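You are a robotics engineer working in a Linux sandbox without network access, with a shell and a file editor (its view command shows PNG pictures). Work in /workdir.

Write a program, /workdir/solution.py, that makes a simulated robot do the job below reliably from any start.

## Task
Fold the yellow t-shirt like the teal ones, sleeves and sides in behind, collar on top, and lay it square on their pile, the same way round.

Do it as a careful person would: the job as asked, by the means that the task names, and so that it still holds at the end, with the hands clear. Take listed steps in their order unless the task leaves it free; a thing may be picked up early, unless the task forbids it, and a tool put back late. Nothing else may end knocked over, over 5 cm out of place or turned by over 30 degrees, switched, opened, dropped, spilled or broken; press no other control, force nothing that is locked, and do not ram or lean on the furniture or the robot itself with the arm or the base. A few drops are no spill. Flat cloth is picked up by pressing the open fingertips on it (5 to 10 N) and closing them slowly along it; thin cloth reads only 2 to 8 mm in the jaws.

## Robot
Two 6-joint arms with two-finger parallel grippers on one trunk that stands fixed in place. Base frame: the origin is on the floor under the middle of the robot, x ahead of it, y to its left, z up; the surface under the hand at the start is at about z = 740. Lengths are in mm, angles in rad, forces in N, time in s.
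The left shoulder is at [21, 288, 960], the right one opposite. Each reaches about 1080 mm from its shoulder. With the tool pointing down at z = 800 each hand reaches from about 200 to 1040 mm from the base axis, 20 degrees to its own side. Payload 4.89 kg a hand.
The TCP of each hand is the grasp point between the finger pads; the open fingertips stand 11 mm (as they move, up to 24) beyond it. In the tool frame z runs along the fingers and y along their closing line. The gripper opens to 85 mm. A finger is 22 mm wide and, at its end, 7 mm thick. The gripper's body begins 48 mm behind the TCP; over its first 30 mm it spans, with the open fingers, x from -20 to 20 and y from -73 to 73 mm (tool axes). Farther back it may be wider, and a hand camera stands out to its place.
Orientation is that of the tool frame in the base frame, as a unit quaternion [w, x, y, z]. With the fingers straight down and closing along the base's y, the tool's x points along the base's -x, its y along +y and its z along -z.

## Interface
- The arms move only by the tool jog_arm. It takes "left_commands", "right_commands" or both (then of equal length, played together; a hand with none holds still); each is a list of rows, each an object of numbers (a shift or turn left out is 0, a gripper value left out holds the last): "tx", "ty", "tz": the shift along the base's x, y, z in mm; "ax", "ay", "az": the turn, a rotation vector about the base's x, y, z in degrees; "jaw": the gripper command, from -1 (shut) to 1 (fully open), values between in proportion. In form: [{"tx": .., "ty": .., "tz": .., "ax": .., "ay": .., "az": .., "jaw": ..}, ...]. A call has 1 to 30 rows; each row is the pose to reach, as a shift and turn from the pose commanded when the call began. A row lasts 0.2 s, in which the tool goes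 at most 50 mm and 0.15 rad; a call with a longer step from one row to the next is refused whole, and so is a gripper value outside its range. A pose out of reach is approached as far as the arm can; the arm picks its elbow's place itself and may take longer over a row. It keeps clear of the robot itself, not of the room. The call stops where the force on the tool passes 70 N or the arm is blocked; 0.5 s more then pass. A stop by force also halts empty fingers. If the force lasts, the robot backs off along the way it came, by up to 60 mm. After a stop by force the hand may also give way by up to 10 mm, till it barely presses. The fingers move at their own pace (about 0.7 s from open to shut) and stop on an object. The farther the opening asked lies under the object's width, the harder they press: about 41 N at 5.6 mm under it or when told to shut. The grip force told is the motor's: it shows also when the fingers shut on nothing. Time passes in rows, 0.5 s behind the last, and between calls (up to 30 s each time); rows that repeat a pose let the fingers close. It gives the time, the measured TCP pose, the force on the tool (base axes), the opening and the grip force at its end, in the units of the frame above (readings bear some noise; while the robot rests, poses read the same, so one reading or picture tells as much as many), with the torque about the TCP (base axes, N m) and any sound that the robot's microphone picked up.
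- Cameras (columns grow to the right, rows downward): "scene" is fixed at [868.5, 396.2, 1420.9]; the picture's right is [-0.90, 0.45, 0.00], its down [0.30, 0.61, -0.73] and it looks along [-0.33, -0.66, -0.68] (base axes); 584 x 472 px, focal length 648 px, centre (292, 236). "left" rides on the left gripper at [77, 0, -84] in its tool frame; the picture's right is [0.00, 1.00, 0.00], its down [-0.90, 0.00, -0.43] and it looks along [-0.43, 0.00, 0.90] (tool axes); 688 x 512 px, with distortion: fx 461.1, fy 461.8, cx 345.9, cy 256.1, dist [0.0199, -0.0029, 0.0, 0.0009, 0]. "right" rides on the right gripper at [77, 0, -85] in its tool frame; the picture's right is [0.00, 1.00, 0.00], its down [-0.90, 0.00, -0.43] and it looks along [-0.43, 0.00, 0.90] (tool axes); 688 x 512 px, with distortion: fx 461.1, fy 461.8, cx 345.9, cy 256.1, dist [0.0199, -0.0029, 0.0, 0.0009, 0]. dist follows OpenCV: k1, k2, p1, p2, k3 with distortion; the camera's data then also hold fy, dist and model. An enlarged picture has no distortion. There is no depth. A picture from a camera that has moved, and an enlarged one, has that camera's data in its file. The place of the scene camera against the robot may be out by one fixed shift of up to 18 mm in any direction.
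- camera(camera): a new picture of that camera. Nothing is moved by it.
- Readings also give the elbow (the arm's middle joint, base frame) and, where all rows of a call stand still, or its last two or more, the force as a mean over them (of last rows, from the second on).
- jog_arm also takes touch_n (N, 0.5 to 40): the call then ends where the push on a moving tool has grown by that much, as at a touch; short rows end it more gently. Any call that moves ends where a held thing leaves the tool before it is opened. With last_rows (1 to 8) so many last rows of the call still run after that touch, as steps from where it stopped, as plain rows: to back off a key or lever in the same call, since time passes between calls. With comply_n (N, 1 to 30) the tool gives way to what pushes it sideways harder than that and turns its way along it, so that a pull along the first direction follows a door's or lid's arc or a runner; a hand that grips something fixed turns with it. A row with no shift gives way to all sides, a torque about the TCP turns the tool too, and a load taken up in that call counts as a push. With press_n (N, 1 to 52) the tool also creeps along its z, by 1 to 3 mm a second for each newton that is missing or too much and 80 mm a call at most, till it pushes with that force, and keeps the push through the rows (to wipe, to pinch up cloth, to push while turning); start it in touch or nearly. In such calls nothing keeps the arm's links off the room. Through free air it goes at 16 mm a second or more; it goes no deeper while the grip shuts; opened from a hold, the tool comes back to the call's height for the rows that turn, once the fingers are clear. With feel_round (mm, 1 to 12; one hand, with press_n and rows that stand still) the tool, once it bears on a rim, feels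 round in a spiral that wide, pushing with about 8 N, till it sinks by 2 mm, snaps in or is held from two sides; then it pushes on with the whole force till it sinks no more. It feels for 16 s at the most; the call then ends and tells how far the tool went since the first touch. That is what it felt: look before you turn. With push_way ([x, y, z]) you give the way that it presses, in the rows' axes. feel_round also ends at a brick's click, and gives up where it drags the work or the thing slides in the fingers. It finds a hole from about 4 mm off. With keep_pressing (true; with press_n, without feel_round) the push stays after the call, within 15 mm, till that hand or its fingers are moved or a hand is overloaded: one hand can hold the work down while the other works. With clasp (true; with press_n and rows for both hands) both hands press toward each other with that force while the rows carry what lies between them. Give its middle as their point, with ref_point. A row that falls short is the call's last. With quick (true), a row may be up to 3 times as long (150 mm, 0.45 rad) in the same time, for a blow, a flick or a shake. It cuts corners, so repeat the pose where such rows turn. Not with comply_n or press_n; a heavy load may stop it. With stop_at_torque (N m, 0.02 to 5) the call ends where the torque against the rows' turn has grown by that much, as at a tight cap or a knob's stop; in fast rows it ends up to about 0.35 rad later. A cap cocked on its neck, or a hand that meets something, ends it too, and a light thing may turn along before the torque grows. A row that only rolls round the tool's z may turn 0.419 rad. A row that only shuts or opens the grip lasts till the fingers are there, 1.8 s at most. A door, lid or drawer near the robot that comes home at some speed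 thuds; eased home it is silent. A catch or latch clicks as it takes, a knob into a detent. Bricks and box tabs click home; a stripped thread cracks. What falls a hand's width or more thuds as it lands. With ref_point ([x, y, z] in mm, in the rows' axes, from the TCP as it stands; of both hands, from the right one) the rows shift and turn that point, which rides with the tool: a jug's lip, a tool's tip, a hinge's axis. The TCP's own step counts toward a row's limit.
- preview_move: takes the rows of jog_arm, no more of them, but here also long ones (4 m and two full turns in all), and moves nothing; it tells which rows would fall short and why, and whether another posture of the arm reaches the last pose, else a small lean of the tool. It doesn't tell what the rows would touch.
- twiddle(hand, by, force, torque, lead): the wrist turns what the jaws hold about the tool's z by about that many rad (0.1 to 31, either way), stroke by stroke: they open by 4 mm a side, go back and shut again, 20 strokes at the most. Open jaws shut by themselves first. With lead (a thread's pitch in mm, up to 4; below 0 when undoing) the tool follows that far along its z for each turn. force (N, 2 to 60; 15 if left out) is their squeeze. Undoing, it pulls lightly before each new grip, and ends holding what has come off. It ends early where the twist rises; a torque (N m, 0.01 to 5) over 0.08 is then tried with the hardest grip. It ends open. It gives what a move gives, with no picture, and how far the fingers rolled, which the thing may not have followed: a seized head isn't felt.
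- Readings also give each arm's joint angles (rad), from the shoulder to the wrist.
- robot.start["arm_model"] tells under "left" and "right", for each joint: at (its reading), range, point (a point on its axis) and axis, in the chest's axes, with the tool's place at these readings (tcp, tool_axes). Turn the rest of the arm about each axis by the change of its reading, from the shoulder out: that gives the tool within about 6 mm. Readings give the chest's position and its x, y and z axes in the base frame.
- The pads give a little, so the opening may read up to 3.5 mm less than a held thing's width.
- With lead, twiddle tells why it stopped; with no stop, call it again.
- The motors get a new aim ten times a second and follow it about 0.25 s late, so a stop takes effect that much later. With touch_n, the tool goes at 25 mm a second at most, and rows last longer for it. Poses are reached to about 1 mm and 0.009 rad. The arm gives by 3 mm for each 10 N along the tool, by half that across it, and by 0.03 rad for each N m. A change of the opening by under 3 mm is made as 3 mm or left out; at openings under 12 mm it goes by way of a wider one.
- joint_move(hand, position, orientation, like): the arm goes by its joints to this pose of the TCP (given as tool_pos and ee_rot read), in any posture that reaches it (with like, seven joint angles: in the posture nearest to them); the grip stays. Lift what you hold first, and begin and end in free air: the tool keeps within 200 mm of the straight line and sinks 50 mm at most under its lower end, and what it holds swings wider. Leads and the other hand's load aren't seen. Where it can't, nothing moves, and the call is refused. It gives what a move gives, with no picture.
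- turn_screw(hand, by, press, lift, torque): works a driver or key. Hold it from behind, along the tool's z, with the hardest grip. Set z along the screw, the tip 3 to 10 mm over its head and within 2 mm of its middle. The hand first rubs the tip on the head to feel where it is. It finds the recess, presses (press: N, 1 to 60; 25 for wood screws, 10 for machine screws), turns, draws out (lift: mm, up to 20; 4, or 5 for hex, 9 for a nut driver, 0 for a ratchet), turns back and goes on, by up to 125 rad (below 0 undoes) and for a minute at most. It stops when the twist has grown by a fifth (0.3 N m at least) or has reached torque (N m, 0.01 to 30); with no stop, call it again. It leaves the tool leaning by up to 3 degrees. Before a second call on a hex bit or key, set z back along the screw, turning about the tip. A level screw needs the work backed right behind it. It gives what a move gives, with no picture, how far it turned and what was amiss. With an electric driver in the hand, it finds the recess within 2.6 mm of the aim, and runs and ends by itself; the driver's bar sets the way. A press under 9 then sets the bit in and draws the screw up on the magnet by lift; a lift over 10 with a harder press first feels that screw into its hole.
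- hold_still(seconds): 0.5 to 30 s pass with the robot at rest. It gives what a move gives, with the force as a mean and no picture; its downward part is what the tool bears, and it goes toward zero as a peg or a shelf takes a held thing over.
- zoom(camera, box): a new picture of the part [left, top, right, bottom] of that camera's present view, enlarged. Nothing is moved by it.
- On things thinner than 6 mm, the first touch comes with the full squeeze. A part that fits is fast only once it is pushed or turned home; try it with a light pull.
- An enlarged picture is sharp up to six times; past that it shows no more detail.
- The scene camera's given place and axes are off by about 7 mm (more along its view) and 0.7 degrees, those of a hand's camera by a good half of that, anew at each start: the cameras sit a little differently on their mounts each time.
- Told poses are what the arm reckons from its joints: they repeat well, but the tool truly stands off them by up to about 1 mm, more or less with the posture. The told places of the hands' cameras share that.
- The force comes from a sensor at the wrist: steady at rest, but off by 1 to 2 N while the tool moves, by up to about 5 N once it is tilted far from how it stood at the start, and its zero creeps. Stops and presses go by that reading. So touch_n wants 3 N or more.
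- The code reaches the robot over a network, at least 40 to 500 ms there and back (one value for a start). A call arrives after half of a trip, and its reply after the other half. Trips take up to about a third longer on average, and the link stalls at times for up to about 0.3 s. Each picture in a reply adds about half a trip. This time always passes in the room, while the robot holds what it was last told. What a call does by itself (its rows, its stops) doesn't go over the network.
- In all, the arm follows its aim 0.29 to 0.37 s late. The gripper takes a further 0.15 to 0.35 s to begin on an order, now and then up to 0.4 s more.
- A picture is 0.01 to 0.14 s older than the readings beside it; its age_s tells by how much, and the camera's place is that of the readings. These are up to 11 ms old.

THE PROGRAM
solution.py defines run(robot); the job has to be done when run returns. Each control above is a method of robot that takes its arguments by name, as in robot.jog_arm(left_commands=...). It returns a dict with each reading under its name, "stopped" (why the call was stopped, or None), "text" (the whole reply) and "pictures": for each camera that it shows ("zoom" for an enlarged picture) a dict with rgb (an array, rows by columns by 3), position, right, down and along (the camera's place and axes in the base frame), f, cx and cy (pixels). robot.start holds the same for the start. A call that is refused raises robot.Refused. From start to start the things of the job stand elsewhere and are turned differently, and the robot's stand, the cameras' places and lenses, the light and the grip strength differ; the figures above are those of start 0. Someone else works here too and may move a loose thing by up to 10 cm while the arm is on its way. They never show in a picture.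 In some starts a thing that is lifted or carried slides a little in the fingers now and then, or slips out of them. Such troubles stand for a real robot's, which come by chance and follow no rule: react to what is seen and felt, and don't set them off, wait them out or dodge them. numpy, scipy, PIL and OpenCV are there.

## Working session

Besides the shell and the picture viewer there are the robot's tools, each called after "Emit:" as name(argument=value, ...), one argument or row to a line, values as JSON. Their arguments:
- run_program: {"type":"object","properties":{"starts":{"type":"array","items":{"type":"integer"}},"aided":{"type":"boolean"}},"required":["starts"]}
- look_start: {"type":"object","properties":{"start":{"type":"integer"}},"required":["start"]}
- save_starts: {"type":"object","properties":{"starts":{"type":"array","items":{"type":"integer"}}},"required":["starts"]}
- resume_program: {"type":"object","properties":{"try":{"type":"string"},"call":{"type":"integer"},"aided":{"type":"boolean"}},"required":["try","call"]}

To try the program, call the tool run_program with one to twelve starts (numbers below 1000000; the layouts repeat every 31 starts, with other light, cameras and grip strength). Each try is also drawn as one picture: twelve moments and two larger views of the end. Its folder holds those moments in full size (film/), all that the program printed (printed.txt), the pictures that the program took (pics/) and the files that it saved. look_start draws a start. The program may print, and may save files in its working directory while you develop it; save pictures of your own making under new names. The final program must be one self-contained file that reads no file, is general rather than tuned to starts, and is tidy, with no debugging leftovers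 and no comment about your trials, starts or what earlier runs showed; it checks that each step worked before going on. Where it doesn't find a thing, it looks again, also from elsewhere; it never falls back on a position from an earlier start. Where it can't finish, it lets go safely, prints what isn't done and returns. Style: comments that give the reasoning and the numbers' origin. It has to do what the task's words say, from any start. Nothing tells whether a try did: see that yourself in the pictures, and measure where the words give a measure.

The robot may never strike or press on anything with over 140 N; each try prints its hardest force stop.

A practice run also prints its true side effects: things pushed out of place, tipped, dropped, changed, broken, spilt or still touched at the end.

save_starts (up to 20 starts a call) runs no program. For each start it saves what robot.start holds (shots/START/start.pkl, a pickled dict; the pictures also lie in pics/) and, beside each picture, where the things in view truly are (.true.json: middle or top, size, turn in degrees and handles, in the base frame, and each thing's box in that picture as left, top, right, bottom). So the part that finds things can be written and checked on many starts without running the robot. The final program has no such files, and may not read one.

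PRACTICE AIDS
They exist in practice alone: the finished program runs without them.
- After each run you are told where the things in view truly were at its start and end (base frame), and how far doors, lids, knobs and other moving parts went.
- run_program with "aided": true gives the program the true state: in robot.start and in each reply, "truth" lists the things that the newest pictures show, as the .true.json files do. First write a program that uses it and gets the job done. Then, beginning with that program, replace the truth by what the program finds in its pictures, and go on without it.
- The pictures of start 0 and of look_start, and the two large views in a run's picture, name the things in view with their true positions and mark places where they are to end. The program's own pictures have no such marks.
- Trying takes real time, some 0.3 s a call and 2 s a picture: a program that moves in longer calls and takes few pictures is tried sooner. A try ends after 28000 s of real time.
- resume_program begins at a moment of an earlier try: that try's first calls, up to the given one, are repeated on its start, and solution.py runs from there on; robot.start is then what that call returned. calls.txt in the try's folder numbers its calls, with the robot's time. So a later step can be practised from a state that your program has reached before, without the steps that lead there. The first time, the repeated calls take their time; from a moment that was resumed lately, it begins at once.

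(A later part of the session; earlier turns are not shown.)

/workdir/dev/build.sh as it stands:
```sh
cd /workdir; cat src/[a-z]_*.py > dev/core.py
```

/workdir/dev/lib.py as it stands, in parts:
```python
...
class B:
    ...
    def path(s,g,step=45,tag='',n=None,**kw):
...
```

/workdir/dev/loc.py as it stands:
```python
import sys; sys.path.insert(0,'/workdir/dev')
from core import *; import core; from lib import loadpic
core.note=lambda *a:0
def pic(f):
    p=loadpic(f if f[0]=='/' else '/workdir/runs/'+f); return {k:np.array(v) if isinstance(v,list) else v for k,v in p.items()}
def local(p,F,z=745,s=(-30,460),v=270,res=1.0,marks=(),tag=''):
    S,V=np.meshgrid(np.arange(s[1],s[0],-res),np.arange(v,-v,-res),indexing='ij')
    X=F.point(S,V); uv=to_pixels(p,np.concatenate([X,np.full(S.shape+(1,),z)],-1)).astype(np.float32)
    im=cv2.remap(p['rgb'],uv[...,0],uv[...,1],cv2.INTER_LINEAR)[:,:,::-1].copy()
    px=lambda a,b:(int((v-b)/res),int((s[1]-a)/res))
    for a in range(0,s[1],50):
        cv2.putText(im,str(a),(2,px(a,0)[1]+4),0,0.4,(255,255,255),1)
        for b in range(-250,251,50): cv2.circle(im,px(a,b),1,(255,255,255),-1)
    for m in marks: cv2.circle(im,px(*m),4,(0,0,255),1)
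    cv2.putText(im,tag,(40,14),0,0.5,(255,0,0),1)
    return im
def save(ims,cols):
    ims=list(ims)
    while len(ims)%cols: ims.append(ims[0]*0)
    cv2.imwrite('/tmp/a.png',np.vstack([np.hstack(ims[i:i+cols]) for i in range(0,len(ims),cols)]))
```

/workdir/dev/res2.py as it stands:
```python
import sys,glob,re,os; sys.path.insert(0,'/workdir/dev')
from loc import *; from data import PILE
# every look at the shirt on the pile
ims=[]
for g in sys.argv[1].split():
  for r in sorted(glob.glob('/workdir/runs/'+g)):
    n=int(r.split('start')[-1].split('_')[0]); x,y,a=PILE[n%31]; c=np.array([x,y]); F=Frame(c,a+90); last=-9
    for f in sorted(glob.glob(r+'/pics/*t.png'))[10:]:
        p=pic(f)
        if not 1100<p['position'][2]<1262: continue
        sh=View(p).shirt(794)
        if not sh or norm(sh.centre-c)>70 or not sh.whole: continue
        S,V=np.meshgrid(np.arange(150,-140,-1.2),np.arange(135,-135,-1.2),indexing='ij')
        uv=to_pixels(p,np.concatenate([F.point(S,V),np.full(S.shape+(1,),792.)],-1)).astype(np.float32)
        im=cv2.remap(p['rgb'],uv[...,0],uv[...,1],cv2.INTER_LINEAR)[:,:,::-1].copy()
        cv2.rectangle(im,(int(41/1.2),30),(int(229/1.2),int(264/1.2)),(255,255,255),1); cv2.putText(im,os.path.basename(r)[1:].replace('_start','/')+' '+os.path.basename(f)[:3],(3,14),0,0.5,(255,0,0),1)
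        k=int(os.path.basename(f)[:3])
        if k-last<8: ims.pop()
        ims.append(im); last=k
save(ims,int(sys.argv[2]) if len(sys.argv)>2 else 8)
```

```bash
cd /workdir; ls runs | tail -3; cut -c1-220 runs/024*/log.txt
```

```text
023_start367
023_start369
024_start367
{'steps': 2, 'once': 1, 'least': 1.5, 'shift': 6, 'tilt': 36, 'inset': 22, 'slide': 10}
   jog 274.2 l [ 490  600 1030   20    0    0] F[0.9, 0.6, 0.2] w84.9 r [ 669 -190 1200   58   -6   -9] F[0.5, 0.3, 0.1] w84.9 
shirt [ 704. -134.] 35442 True
FOLD [172. 378.] [[97.0, 97.0, 95.0, 93.0, 92.0, 90.0, 91.0, 91.0, 91.0, 91.0, 91.0, 90.0, 91.0], [98.0, 97.0, 96.0, 94.0, 94.0, 93.0, 92.0, 91.0, 92.0, 95.0, 97.0, 98.0, 98.0]]
   jog 278.6 l [ 571  101 1110  -32  -19   11] F[-0.2, 0.7, -0.2] w84.9 r [ 490 -600 1030  -20    0    0] F[0.3, 0.5, 0.0] w84.9 
pile [530.08 125.81] 33.06 217.82 179.36
plan 60 2 {'left': [[681, -30, 757, -34, -13, -34], [421, 145, 804, -57, 25, 16]], 'right': [[806, -113, 757, 146, -7, -39], [503, 19, 804, 123, 25, 16]]}
way 12 -11
   jog 287.6 l [676  10 826 -34 -14 -34] F[3.5, 0.9, -2.0] w45.9 r [ 794 -130  827  146   -7  -39] F[-1.0, -0.7, 2.1] w45.9 
   jog 288.6 l [686 -22 802 -34 -14 -34] F[3.7, 1.2, -1.5] w45.9 r [ 810 -106  801  147   -6  -39] F[-1.3, -0.6, 0.5] w45.9 
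   jog 291.0 l [686 -21 764 -33 -13 -34] F[2.8, 1.6, -1.3] w45.9 r [ 811 -105  773  146   -7  -39] F[-1.0, -0.3, 1.1] w45.9  ('right hand out of reach, approached as far as the arm can', 'row 2 (row 2: joint 3 at its end
   jog 299.0 l [681 -30 749 -34 -13 -35] F[1.2, 1.9, 7.5] w8.1 r [ 805 -114  749  146   -7  -39] F[-1.2, -0.6, 6.7] w6.9 
   jog 304.6 l [421 145 800 -57  26  16] F[0.1, 0.9, 1.7] w6.3 r [503  19 802 123  25  17] F[-0.7, 0.4, -0.6] w5.1 
   jog 306.1 l [421 145 799 -57  26  16] F[-0.7, 1.1, 0.3] w26.4 r [503  19 802 123  25  17] F[-0.8, 0.1, -0.8] w25.2 
   jog 307.5 l [401 132 860 -57  26  16] F[-1.2, 0.7, -0.4] w26.4 r [485   6 861 123  25  17] F[-0.5, 0.2, -0.8] w25.2 
held True
   jog 313.2 l [ 570  102 1091  -32  -19   12] F[-0.5, 0.8, -0.8] w84.9 r [ 490 -600 1031  -20    0    0] F[0.4, 0.2, -0.5] w85.2 
shirt [531. 133.] 33799 True
RESULT [ -4. 217.] [[99.0, 103.0, 101.0, 101.0, 101.0, 101.0, 100.0, 100.0, 103.0, 104.0, 103.0, 100.0], [93.0, 88.0, 88.0, 87.0, 86.0, 87.0, 89.0, 90.0, 90.0, 91.0, 91.0, 90.0]] [ 1. -6.  6. -5.  9. -2.] size -7 1 8 col
FAULTS [] [{'name': 'yellow t-shirt', 'centre': [519.0, 122.0, 800.0], 'corners': [[498.0, -4.0, 795.0], [649.0, 104.0, 809.0], [579.0, 243.0, 786.0], [399.0, 148.0, 801.0]], 'top_z': 825.0, 'own_corners': [[594.0, 222.0
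```

```bash
cd /workdir && sh dev/mkr.sh "{'all':dict(steps=2,once=1,least=1.5,shift=6), '025':dict(tilt=24,inset=22,slide=8), '026':dict(tilt=32), '027':dict(tilt=30,inset=26,slide=14)}" && python -c "import solution"
```

```text
(no output)
```

Emit:
resume_program(
  try="023_start367",
  call=96,
  aided=true,
)

```text
start 367: the program ran to its end; ended at 313 s after 18 calls; force stops 0; side effects: none; picture: runs/025_start367/film.png
truly, at the start (base frame, mm): yellow t-shirt middle [811.0, 177.0, 772.0], its own corners (two of the hem, then the upper outer ends) [[866.0, 234.0, 741.0], [818.0, 179.0, 741.0], [708.0, 215.0, 741.0], [904.0, 158.0, 741.0]], the middle of its top edge [734.0, 136.0, 745.0], 20% lying open; folded teal t-shirt middle [537.0, 125.0, 771.0], turned -57.0 degrees; folded teal t-shirt middle [544.0, 125.0, 750.0], turned -59.0 degrees
truly, at the end (base frame, mm): yellow t-shirt middle [518.0, 122.0, 798.0], its own corners (two of the hem, then the upper outer ends) [[591.0, 225.0, 783.0], [626.0, 115.0, 786.0], [520.0, 148.0, 799.0], [501.0, 150.0, 793.0]], the middle of its top edge [618.0, 169.0, 788.0], 27% lying open; folded teal t-shirt middle [537.0, 125.0, 771.0], turned -57.0 degrees; folded teal t-shirt middle [544.0, 125.0, 750.0], turned -59.0 degrees
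```

Emit:
resume_program(
  try="023_start367",
  call=96,
  aided=true,
)

```text
start 367: the program ran to its end; ended at 316 s after 18 calls; force stops 0; side effects: none; picture: runs/026_start367/film.png
truly, at the start (base frame, mm): yellow t-shirt middle [811.0, 177.0, 772.0], its own corners (two of the hem, then the upper outer ends) [[866.0, 234.0, 741.0], [818.0, 179.0, 741.0], [708.0, 215.0, 741.0], [904.0, 158.0, 741.0]], the middle of its top edge [734.0, 136.0, 745.0], 20% lying open; folded teal t-shirt middle [537.0, 125.0, 771.0], turned -57.0 degrees; folded teal t-shirt middle [544.0, 125.0, 750.0], turned -59.0 degrees
truly, at the end (base frame, mm): yellow t-shirt middle [522.0, 121.0, 798.0], its own corners (two of the hem, then the upper outer ends) [[581.0, 223.0, 783.0], [629.0, 93.0, 787.0], [535.0, 149.0, 796.0], [507.0, 157.0, 793.0]], the middle of its top edge [623.0, 167.0, 786.0], 29% lying open; folded teal t-shirt middle [537.0, 125.0, 771.0], turned -57.0 degrees; folded teal t-shirt middle [544.0, 125.0, 750.0], turned -59.0 degrees
```

Emit:
resume_program(
  try="023_start367",
  call=96,
  aided=true,
)

```text
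start 367: the program ran to its end; ended at 314 s after 19 calls; force stops 0; side effects: none; picture: runs/027_start367/film.png
truly, at the start (base frame, mm): yellow t-shirt middle [811.0, 177.0, 772.0], its own corners (two of the hem, then the upper outer ends) [[866.0, 234.0, 741.0], [818.0, 179.0, 741.0], [708.0, 215.0, 741.0], [904.0, 158.0, 741.0]], the middle of its top edge [734.0, 136.0, 745.0], 20% lying open; folded teal t-shirt middle [537.0, 125.0, 771.0], turned -57.0 degrees; folded teal t-shirt middle [544.0, 125.0, 750.0], turned -59.0 degrees
truly, at the end (base frame, mm): yellow t-shirt middle [519.0, 123.0, 799.0], its own corners (two of the hem, then the upper outer ends) [[586.0, 218.0, 783.0], [631.0, 87.0, 786.0], [521.0, 147.0, 797.0], [502.0, 152.0, 793.0]], the middle of its top edge [615.0, 172.0, 789.0], 27% lying open; folded teal t-shirt middle [537.0, 125.0, 771.0], turned -57.0 degrees; folded teal t-shirt middle [544.0, 125.0, 750.0], turned -59.0 degrees
```

```bash
cd /workdir; for d in runs/02[567]*; do head -1 $d/log.txt; grep -A6 "^plan" $d/log.txt | cut -c1-150; done; python dev/sum.py "02[4567]*"; python dev/res2.py "02[4567]*" 4
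```

```text
{'steps': 2, 'once': 1, 'least': 1.5, 'shift': 6, 'tilt': 24, 'inset': 22, 'slide': 8}
plan 29 12 {'left': [[681, -30, 757, -34, -13, -20], [421, 144, 804, -57, 25, 16]], 'right': [[805, -112, 757, 146, -13, -20], [503, 19, 804, 123, 25,
way 6 -2
   jog 287.4 l [686 -23 802 -34 -13 -20] F[2.6, 0.4, -1.0] w48.9 r [ 810 -105  802  147  -13  -20] F[0.1, 0.2, 0.6] w48.9 
   jog 289.8 l [685 -23 764 -34 -13 -20] F[1.8, 1.3, -0.2] w48.9 r [ 810 -105  764  146  -13  -20] F[0.4, 1.4, 0.5] w48.9 
   jog 298.3 l [682 -32 750 -34 -13 -20] F[1.3, -0.9, 9.8] w8.4 r [ 805 -112  746  146  -13  -20] F[-0.7, -0.5, 7.9] w7.2 
   jog 303.4 l [421 146 800 -57  25  17] F[0.8, 1.6, 2.5] w7.2 r [502  20 801 123  25  17] F[-0.2, -0.3, -0.5] w6.0 
   jog 305.0 l [421 146 799 -57  25  17] F[-0.2, 1.5, 1.0] w27.3 r [502  20 801 123  25  17] F[-0.3, -1.1, -1.0] w26.1 
{'steps': 2, 'once': 1, 'least': 1.5, 'shift': 6, 'tilt': 32}
plan 49 9 {'left': [[684, -24, 757, -34, -11, -31], [415, 141, 804, -57, 25, 16]], 'right': [[809, -107, 757, 146, -4, -36], [497, 15, 804, 123, 25, 1
way 6 7
   jog 287.3 l [685 -24 802 -34 -11 -31] F[3.2, 0.3, -1.1] w51.9 r [ 809 -107  802  146   -5  -36] F[-1.1, -0.4, 0.3] w51.9 
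   jog 289.7 l [685 -24 764 -34 -11 -31] F[2.5, 1.4, -0.7] w51.9 r [ 809 -108  764  146   -4  -36] F[-1.0, 0.1, 0.6] w51.9 
   jog 300.9 l [685 -25 748 -34 -11 -32] F[1.6, 1.4, 6.4] w7.2 r [ 809 -108  747  146   -4  -36] F[-1.5, 1.1, 6.9] w6.9 
   jog 306.4 l [415 140 801 -57  26  17] F[-0.2, 1.7, 0.8] w5.7 r [498  15 802 123  25  17] F[-0.2, -0.2, -0.4] w3.6 
   jog 307.8 l [415 141 801 -57  26  17] F[-1.1, 1.7, 0.3] w25.5 r [498  15 802 123  25  17] F[0.0, -0.5, -0.9] w23.7 
{'steps': 2, 'once': 1, 'least': 1.5, 'shift': 6, 'tilt': 30, 'inset': 26, 'slide': 14}
plan 38 9 {'left': [[678, -33, 757, -34, -17, -25], [425, 147, 804, -57, 25, 16]], 'right': [[803, -116, 757, 146, -10, -29], [507, 21, 804, 123, 25, 
way 12 -6
   jog 287.5 l [676  10 826 -34 -17 -25] F[2.7, 1.4, -1.8] w45.9 r [ 795 -130  828  146  -10  -30] F[-0.4, -0.5, 1.7] w45.9 
   jog 288.7 l [686 -21 802 -34 -17 -25] F[3.0, 1.1, -1.2] w45.9 r [ 811 -105  802  146  -10  -29] F[-0.1, -0.2, 1.3] w45.9 
   jog 291.0 l [686 -22 764 -34 -17 -25] F[2.6, 1.3, -0.9] w45.9 r [ 812 -104  764  146  -10  -29] F[-0.1, -0.2, 0.9] w45.9 
   jog 299.3 l [679 -34 749 -34 -17 -25] F[2.0, 0.4, 7.8] w9.3 r [ 804 -116  747  146  -10  -29] F[-0.5, -0.2, 6.5] w8.1 
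   jog 304.5 l [424 147 801 -57  25  17] F[0.1, 1.0, 1.1] w7.5 r [507  20 802 123  25  16] F[-0.2, 0.2, -0.6] w6.9 Traceback (most recent call last):
  File "/workdir/dev/sum.py", line 24, in <module>
    else: out.append(f'pack fold@{top-b:.0f} len {t-b:.0f} w{e.sum(0).mean():.0f}')
                                  ^^^
NameError: name 'top' is not defined
Traceback (most recent call last):
  File "/workdir/dev/res2.py", line 20, in <module>
    save(ims,int(sys.argv[2]) if len(sys.argv)>2 else 8)
    ~~~~^^^^^^^^^^^^^^^^^^^^^^^^^^^^^^^^^^^^^^^^^^^^^^^^
  File "/workdir/dev/loc.py", line 20, in save
    cv2.imwrite('/tmp/a.png',np.vstack([np.hstack(ims[i:i+cols]) for i in range(0,len(ims),cols)]))
                             ~~~~~~~~~^^^^^^^^^^^^^^^^^^^^^^^^^^^^^^^^^^^^^^^^^^^^^^^^^^^^^^^^^^^^
ValueError: need at least one array to concatenate
```

View /tmp/a.png

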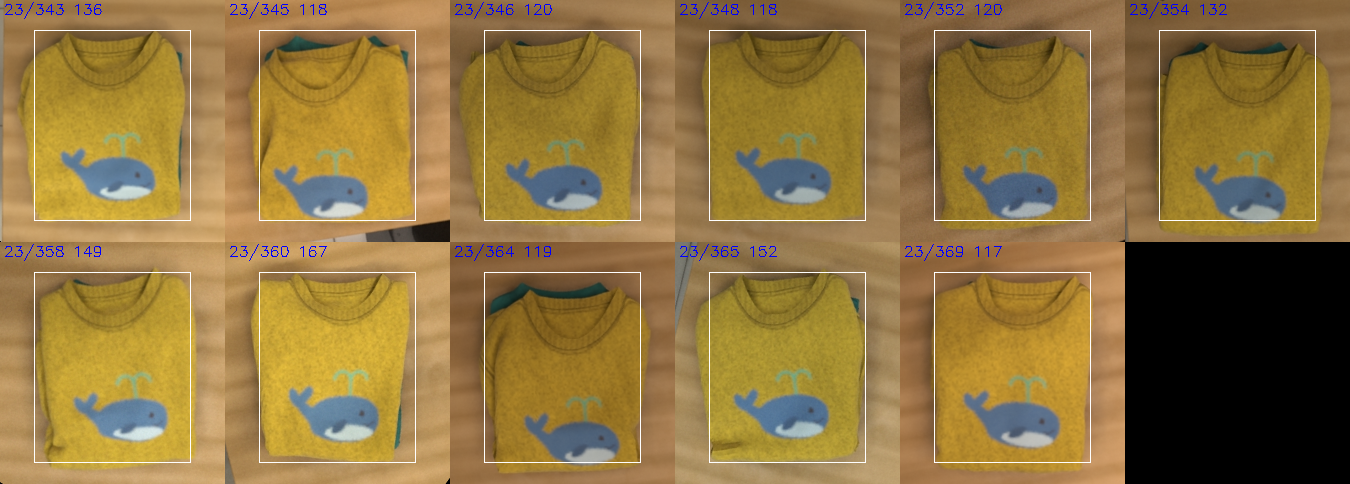

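```bash
cd /workdir && sed -i "s/L=open(r+'\/log.txt').read().split('\\\\n'); out=\[\]/L=open(r+'\/log.txt').read().split('\\\\n'); out=[]; top=400/" dev/sum.py && python dev/sum.py "02[4567]*"; cat dev/res2.py; cat dev/loc.py; ls runs/025*/pics
```

```text
24 367 pack fold@228 len 206 w187 => -4..217 len 221 w 191-195 mid 8,6 col 8.0 []
25 367 pack fold@229 len 208 w187 => -4..216 len 220 w 189-195 mid 6,4 col 6.0 []
26 367 pack fold@228 len 206 w187 => -9..217 len 226 w 189-216 mid 2,-1 col 0.0 ["size differs from "]
27 367 pack fold@228 len 206 w187 => -2..212 len 214 w 192-198 mid 7,5 col 10.0 []
import sys,glob,re,os; sys.path.insert(0,'/workdir/dev')
from loc import *; from data import PILE
# every look at the shirt on the pile
ims=[]
for g in sys.argv[1].split():
  for r in sorted(glob.glob('/workdir/runs/'+g)):
    n=int(r.split('start')[-1].split('_')[0]); x,y,a=PILE[n%31]; c=np.array([x,y]); F=Frame(c,a+90); last=-9
    for f in sorted(glob.glob(r+'/pics/*t.png'))[10:]:
        p=pic(f)
        if not 1100<p['position'][2]<1262: continue
        sh=View(p).shirt(794)
        if not sh or norm(sh.centre-c)>70 or not sh.whole: continue
        S,V=np.meshgrid(np.arange(150,-140,-1.2),np.arange(135,-135,-1.2),indexing='ij')
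        uv=to_pixels(p,np.concatenate([F.point(S,V),np.full(S.shape+(1,),792.)],-1)).astype(np.float32)
        im=cv2.remap(p['rgb'],uv[...,0],uv[...,1],cv2.INTER_LINEAR)[:,:,::-1].copy()
        cv2.rectangle(im,(int(41/1.2),30),(int(229/1.2),int(264/1.2)),(255,255,255),1); cv2.putText(im,os.path.basename(r)[1:].replace('_start','/')+' '+os.path.basename(f)[:3],(3,14),0,0.5,(255,0,0),1)
        k=int(os.path.basename(f)[:3])
        if k-last<8: ims.pop()
        ims.append(im); last=k
save(ims,int(sys.argv[2]) if len(sys.argv)>2 else 8)
import sys; sys.path.insert(0,'/workdir/dev')
from core import *; import core; from lib import loadpic
core.note=lambda *a:0
def pic(f):
    p=loadpic(f if f[0]=='/' else '/workdir/runs/'+f); return {k:np.array(v) if isinstance(v,list) else v for k,v in p.items()}
def local(p,F,z=745,s=(-30,460),v=270,res=1.0,marks=(),tag=''):
    S,V=np.meshgrid(np.arange(s[1],s[0],-res),np.arange(v,-v,-res),indexing='ij')
    X=F.point(S,V); uv=to_pixels(p,np.concatenate([X,np.full(S.shape+(1,),z)],-1)).astype(np.float32)
    im=cv2.remap(p['rgb'],uv[...,0],uv[...,1],cv2.INTER_LINEAR)[:,:,::-1].copy()
    px=lambda a,b:(int((v-b)/res),int((s[1]-a)/res))
    for a in range(0,s[1],50):
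        cv2.putText(im,str(a),(2,px(a,0)[1]+4),0,0.4,(255,255,255),1)
        for b in range(-250,251,50): cv2.circle(im,px(a,b),1,(255,255,255),-1)
    for m in marks: cv2.circle(im,px(*m),4,(0,0,255),1)
    cv2.putText(im,tag,(40,14),0,0.5,(255,0,0),1)
    return im
def save(ims,cols):
    ims=list(ims)
    while len(ims)%cols: ims.append(ims[0]*0)
    cv2.imwrite('/tmp/a.png',np.vstack([np.hstack(ims[i:i+cols]) for i in range(0,len(ims),cols)]))
126_right.json
126_right.png
129_left.json
129_left.png
142_left.json
142_left.png
143_scene.json
143_scene.png
```

```bash
cd /workdir && sed -i "s/for f in sorted(glob.glob(r+'\/pics\/\*t.png'))\[10:\]:/for f in [f for f in sorted(glob.glob(r+'\/pics\/*t.png')) if int(os.path.basename(f)[:3])>40]:/" dev/res2.py && python dev/res2.py "02[4567]*" 4 && python -c "
import cv2; a=cv2.imread('/tmp/a.png'); cv2.imwrite('/tmp/a.png',cv2.resize(a,None,fx=1.5,fy=1.5))"
```

```text
(no output)
```

View /tmp/a.png

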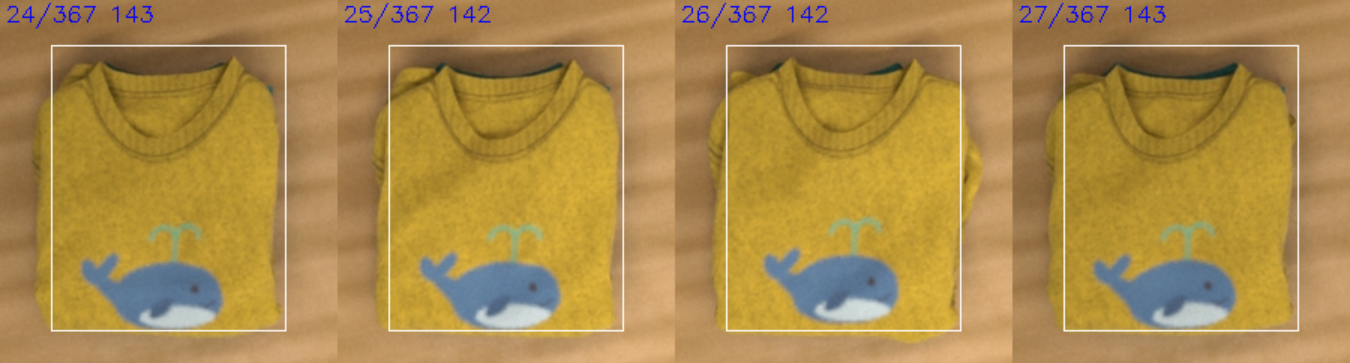

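```bash
cd /workdir && python - <<'E'
import cv2,glob,numpy as np,re
ims=[]
for r in sorted(glob.glob('runs/02[4567]*')):
    print(r, sorted(glob.glob(r+'/film/*'))[-3:], re.findall(r"'top_z': ([\d.]+)",open(r+'/log.txt').read())[:3])
for r in sorted(glob.glob('runs/023*')): print(r[-3:], re.findall(r"'top_z': ([\d.]+)",open(r+'/log.txt').read())[:1],end=' ')
print(open('runs/027_start367/log.txt').read().split('FAULTS')[1][:1500])
E
```

```text
runs/024_start367 ['runs/024_start367/film/09_258s.png', 'runs/024_start367/film/10_288s.png', 'runs/024_start367/film/11_314s.png'] ['825.0']
runs/025_start367 ['runs/025_start367/film/09_313s.png', 'runs/025_start367/film/10_313s.png', 'runs/025_start367/film/11_313s.png'] ['823.0']
runs/026_start367 ['runs/026_start367/film/09_316s.png', 'runs/026_start367/film/10_316s.png', 'runs/026_start367/film/11_316s.png'] ['824.0']
runs/027_start367 ['runs/027_start367/film/09_314s.png', 'runs/027_start367/film/10_314s.png', 'runs/027_start367/film/11_314s.png'] ['823.0']
343 ['818.0'] 345 ['823.0'] 346 ['822.0'] 348 ['819.0'] 352 ['819.0'] 354 ['816.0'] 358 ['820.0'] 360 ['822.0'] 364 ['822.0'] 365 ['824.0'] 367 [] 369 ['825.0']  [] [{'name': 'yellow t-shirt', 'centre': [519.0, 123.0, 799.0], 'corners': [[500.0, -3.0, 804.0], [648.0, 97.0, 801.0], [571.0, 246.0, 790.0], [397.0, 146.0, 802.0]], 'top_z': 823.0, 'own_corners': [[586.0, 218.0, 783.0], [631.0, 87.0, 786.0], [521.0, 147.0, 797.0], [502.0, 152.0, 793.0]], 'lies_open': 0.27, 'neck': [615.0, 172.0, 789.0]}, {'name': 'folded teal t-shirt', 'centre': [537.0, 125.0, 771.0], 'size': [189.0, 229.0, 21.0], 'yaw': -57.0, 'tilt': 0, 'foot_top_z': [761.0, 782.0]}, {'name': 'folded teal t-shirt', 'centre': [544.0, 125.0, 750.0], 'size': [189.0, 229.0, 21.0], 'yaw': -59.0, 'tilt': 0, 'foot_top_z':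 [738.0, 762.0]}]
```

View /workdir/runs/027_start367/film.png

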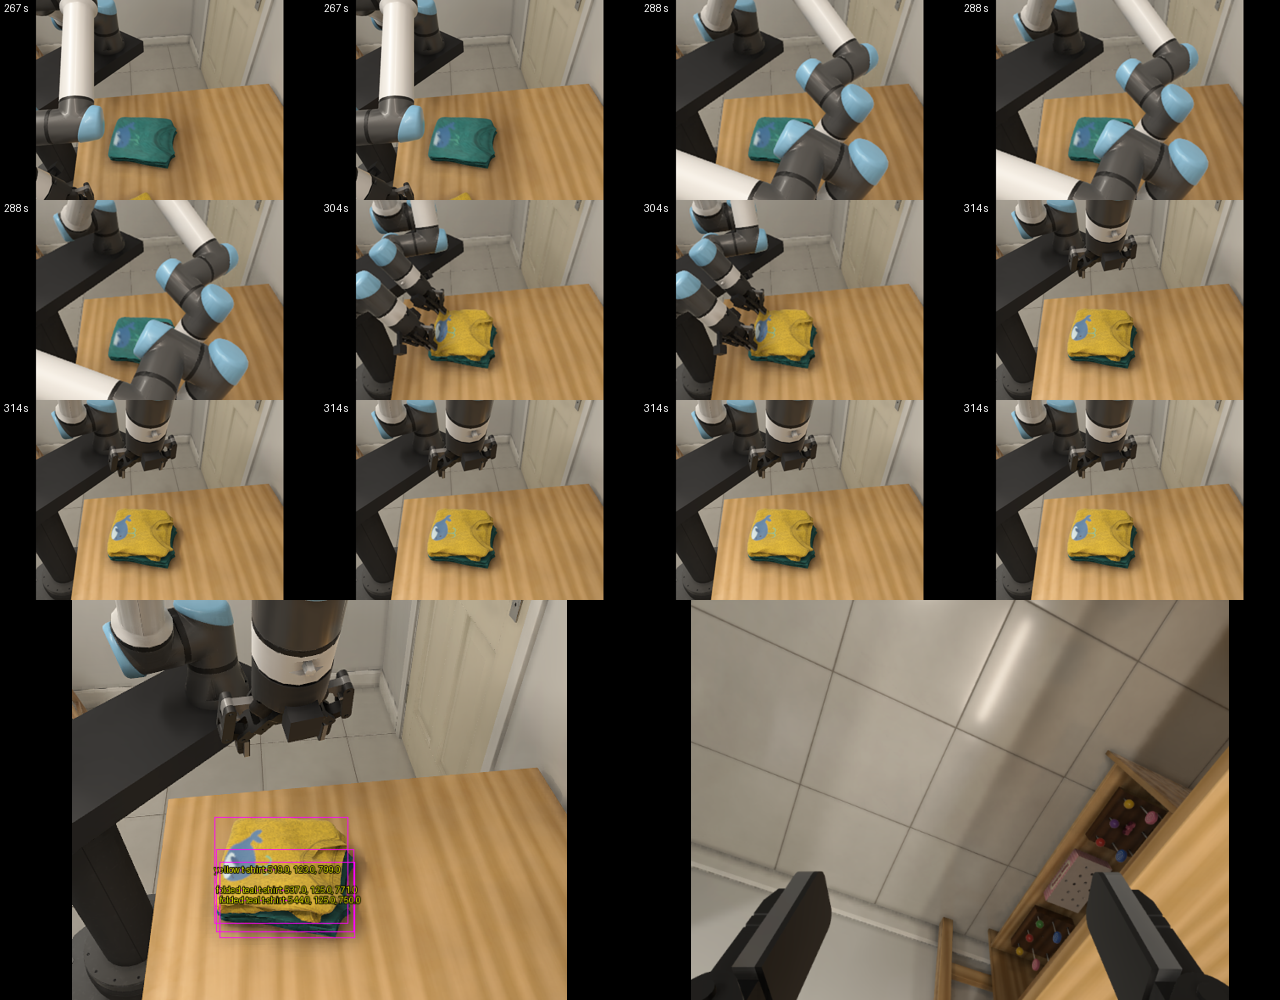

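```bash
cd /workdir && cat > dev/tr.py <<'E'
import sys,glob,re,os,numpy as np
# true extents of the shirt in the pile's frame, from aided logs
rows=[]
for g in sys.argv[1].split():
  for r in sorted(glob.glob('/workdir/runs/'+g)):
    for l in open(r+'/log.txt'):
        if not l.startswith('FAULTS') or "[{'name" not in l: continue
        T=eval(l[l.index("[{'name"):]); y=[t for t in T if 'yellow' in t['name']]; p=[t for t in T if 'teal' in t['name']]
        if not y or not p: continue
        y=y[0]; p=max(p,key=lambda t:t['centre'][2]); a=np.radians(p['yaw']+90); A=np.array([[np.cos(a),np.sin(a)],[-np.sin(a),np.cos(a)]])
        f=lambda q:(np.array(q)[...,:2]-p['centre'][:2])@A.T
        c=f(y['corners']); c=c[np.lexsort((c[:,1],c[:,0]>0))]
        row=np.r_[f(y['centre']),f(y['neck']),c.ravel(),y['top_z'],100*y['lies_open']]; rows.append(row)
        print(os.path.basename(r)[1:].replace('_start',' '),'mid %4.0f %4.0f neck %4.0f %4.0f | fold R %4.0f %4.0f L %4.0f %4.0f | top R %4.0f %4.0f L %4.0f %4.0f | z %.0f open %.0f'%tuple(row))
print('mean   mid %4.0f %4.0f neck %4.0f %4.0f | fold R %4.0f %4.0f L %4.0f %4.0f | top R %4.0f %4.0f L %4.0f %4.0f | z %.0f open %.0f'%tuple(np.mean(rows,0)))
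E
python dev/tr.py "023* 02[4567]*"
```

```text
23 343 mid  -15   11 neck  103   -2 | fold R -102  -79 L -103   92 | top R  115  -54 L   70  107 | z 818 open 28
23 345 mid  -24    7 neck   90   17 | fold R -107  -92 L -107   88 | top R   94  -74 L   90   73 | z 823 open 26
23 346 mid  -12    8 neck  102   12 | fold R -104  -80 L -103   96 | top R   91  -84 L   90  110 | z 822 open 29
23 348 mid  -10    5 neck  102   -2 | fold R -100  -87 L -105   90 | top R   97  -77 L   93   96 | z 819 open 28
23 352 mid  -19    1 neck   95    0 | fold R -111  -82 L -115   79 | top R   79  -84 L   84   88 | z 819 open 26
23 354 mid  -24   -1 neck   92  -17 | fold R -118  -91 L -115   95 | top R   82  -90 L   83   81 | z 816 open 30
23 358 mid  -18   -4 neck  100    4 | fold R -108  -92 L -117   78 | top R  109  -75 L   82   93 | z 820 open 29
23 360 mid   -4    6 neck  104   -8 | fold R -109  -70 L -104   76 | top R  105  -89 L  102   87 | z 822 open 26
23 364 mid  -25   -2 neck   84  -15 | fold R -116  -88 L -121   75 | top R   76  -92 L   62   92 | z 822 open 27
23 365 mid  -10    7 neck  111    7 | fold R  -99  -82 L -107   87 | top R  111  -68 L   79  111 | z 824 open 29
23 369 mid  -14    2 neck  105  -20 | fold R -114  -79 L -110   80 | top R   91  -94 L   90   89 | z 825 open 27
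24 367 mid  -17    7 neck   93   -3 | fold R -103  -87 L -103   94 | top R   82  -79 L   99   76 | z 825 open 27
25 367 mid  -18    8 neck   92   -7 | fold R -101  -89 L -103   95 | top R   83  -82 L   98   81 | z 823 open 27
26 367 mid  -15    5 neck   95  -12 | fold R -106  -88 L -104   96 | top R   82  -99 L   94   87 | z 824 open 29
27 367 mid  -16    8 neck   91   -3 | fold R -101  -87 L -106   94 | top R   78  -84 L   94   83 | z 823 open 27
mean   mid  -16    5 neck   97   -3 | fold R -107  -85 L -108   88 | top R   92  -82 L   87   90 | z 822 open 28
```

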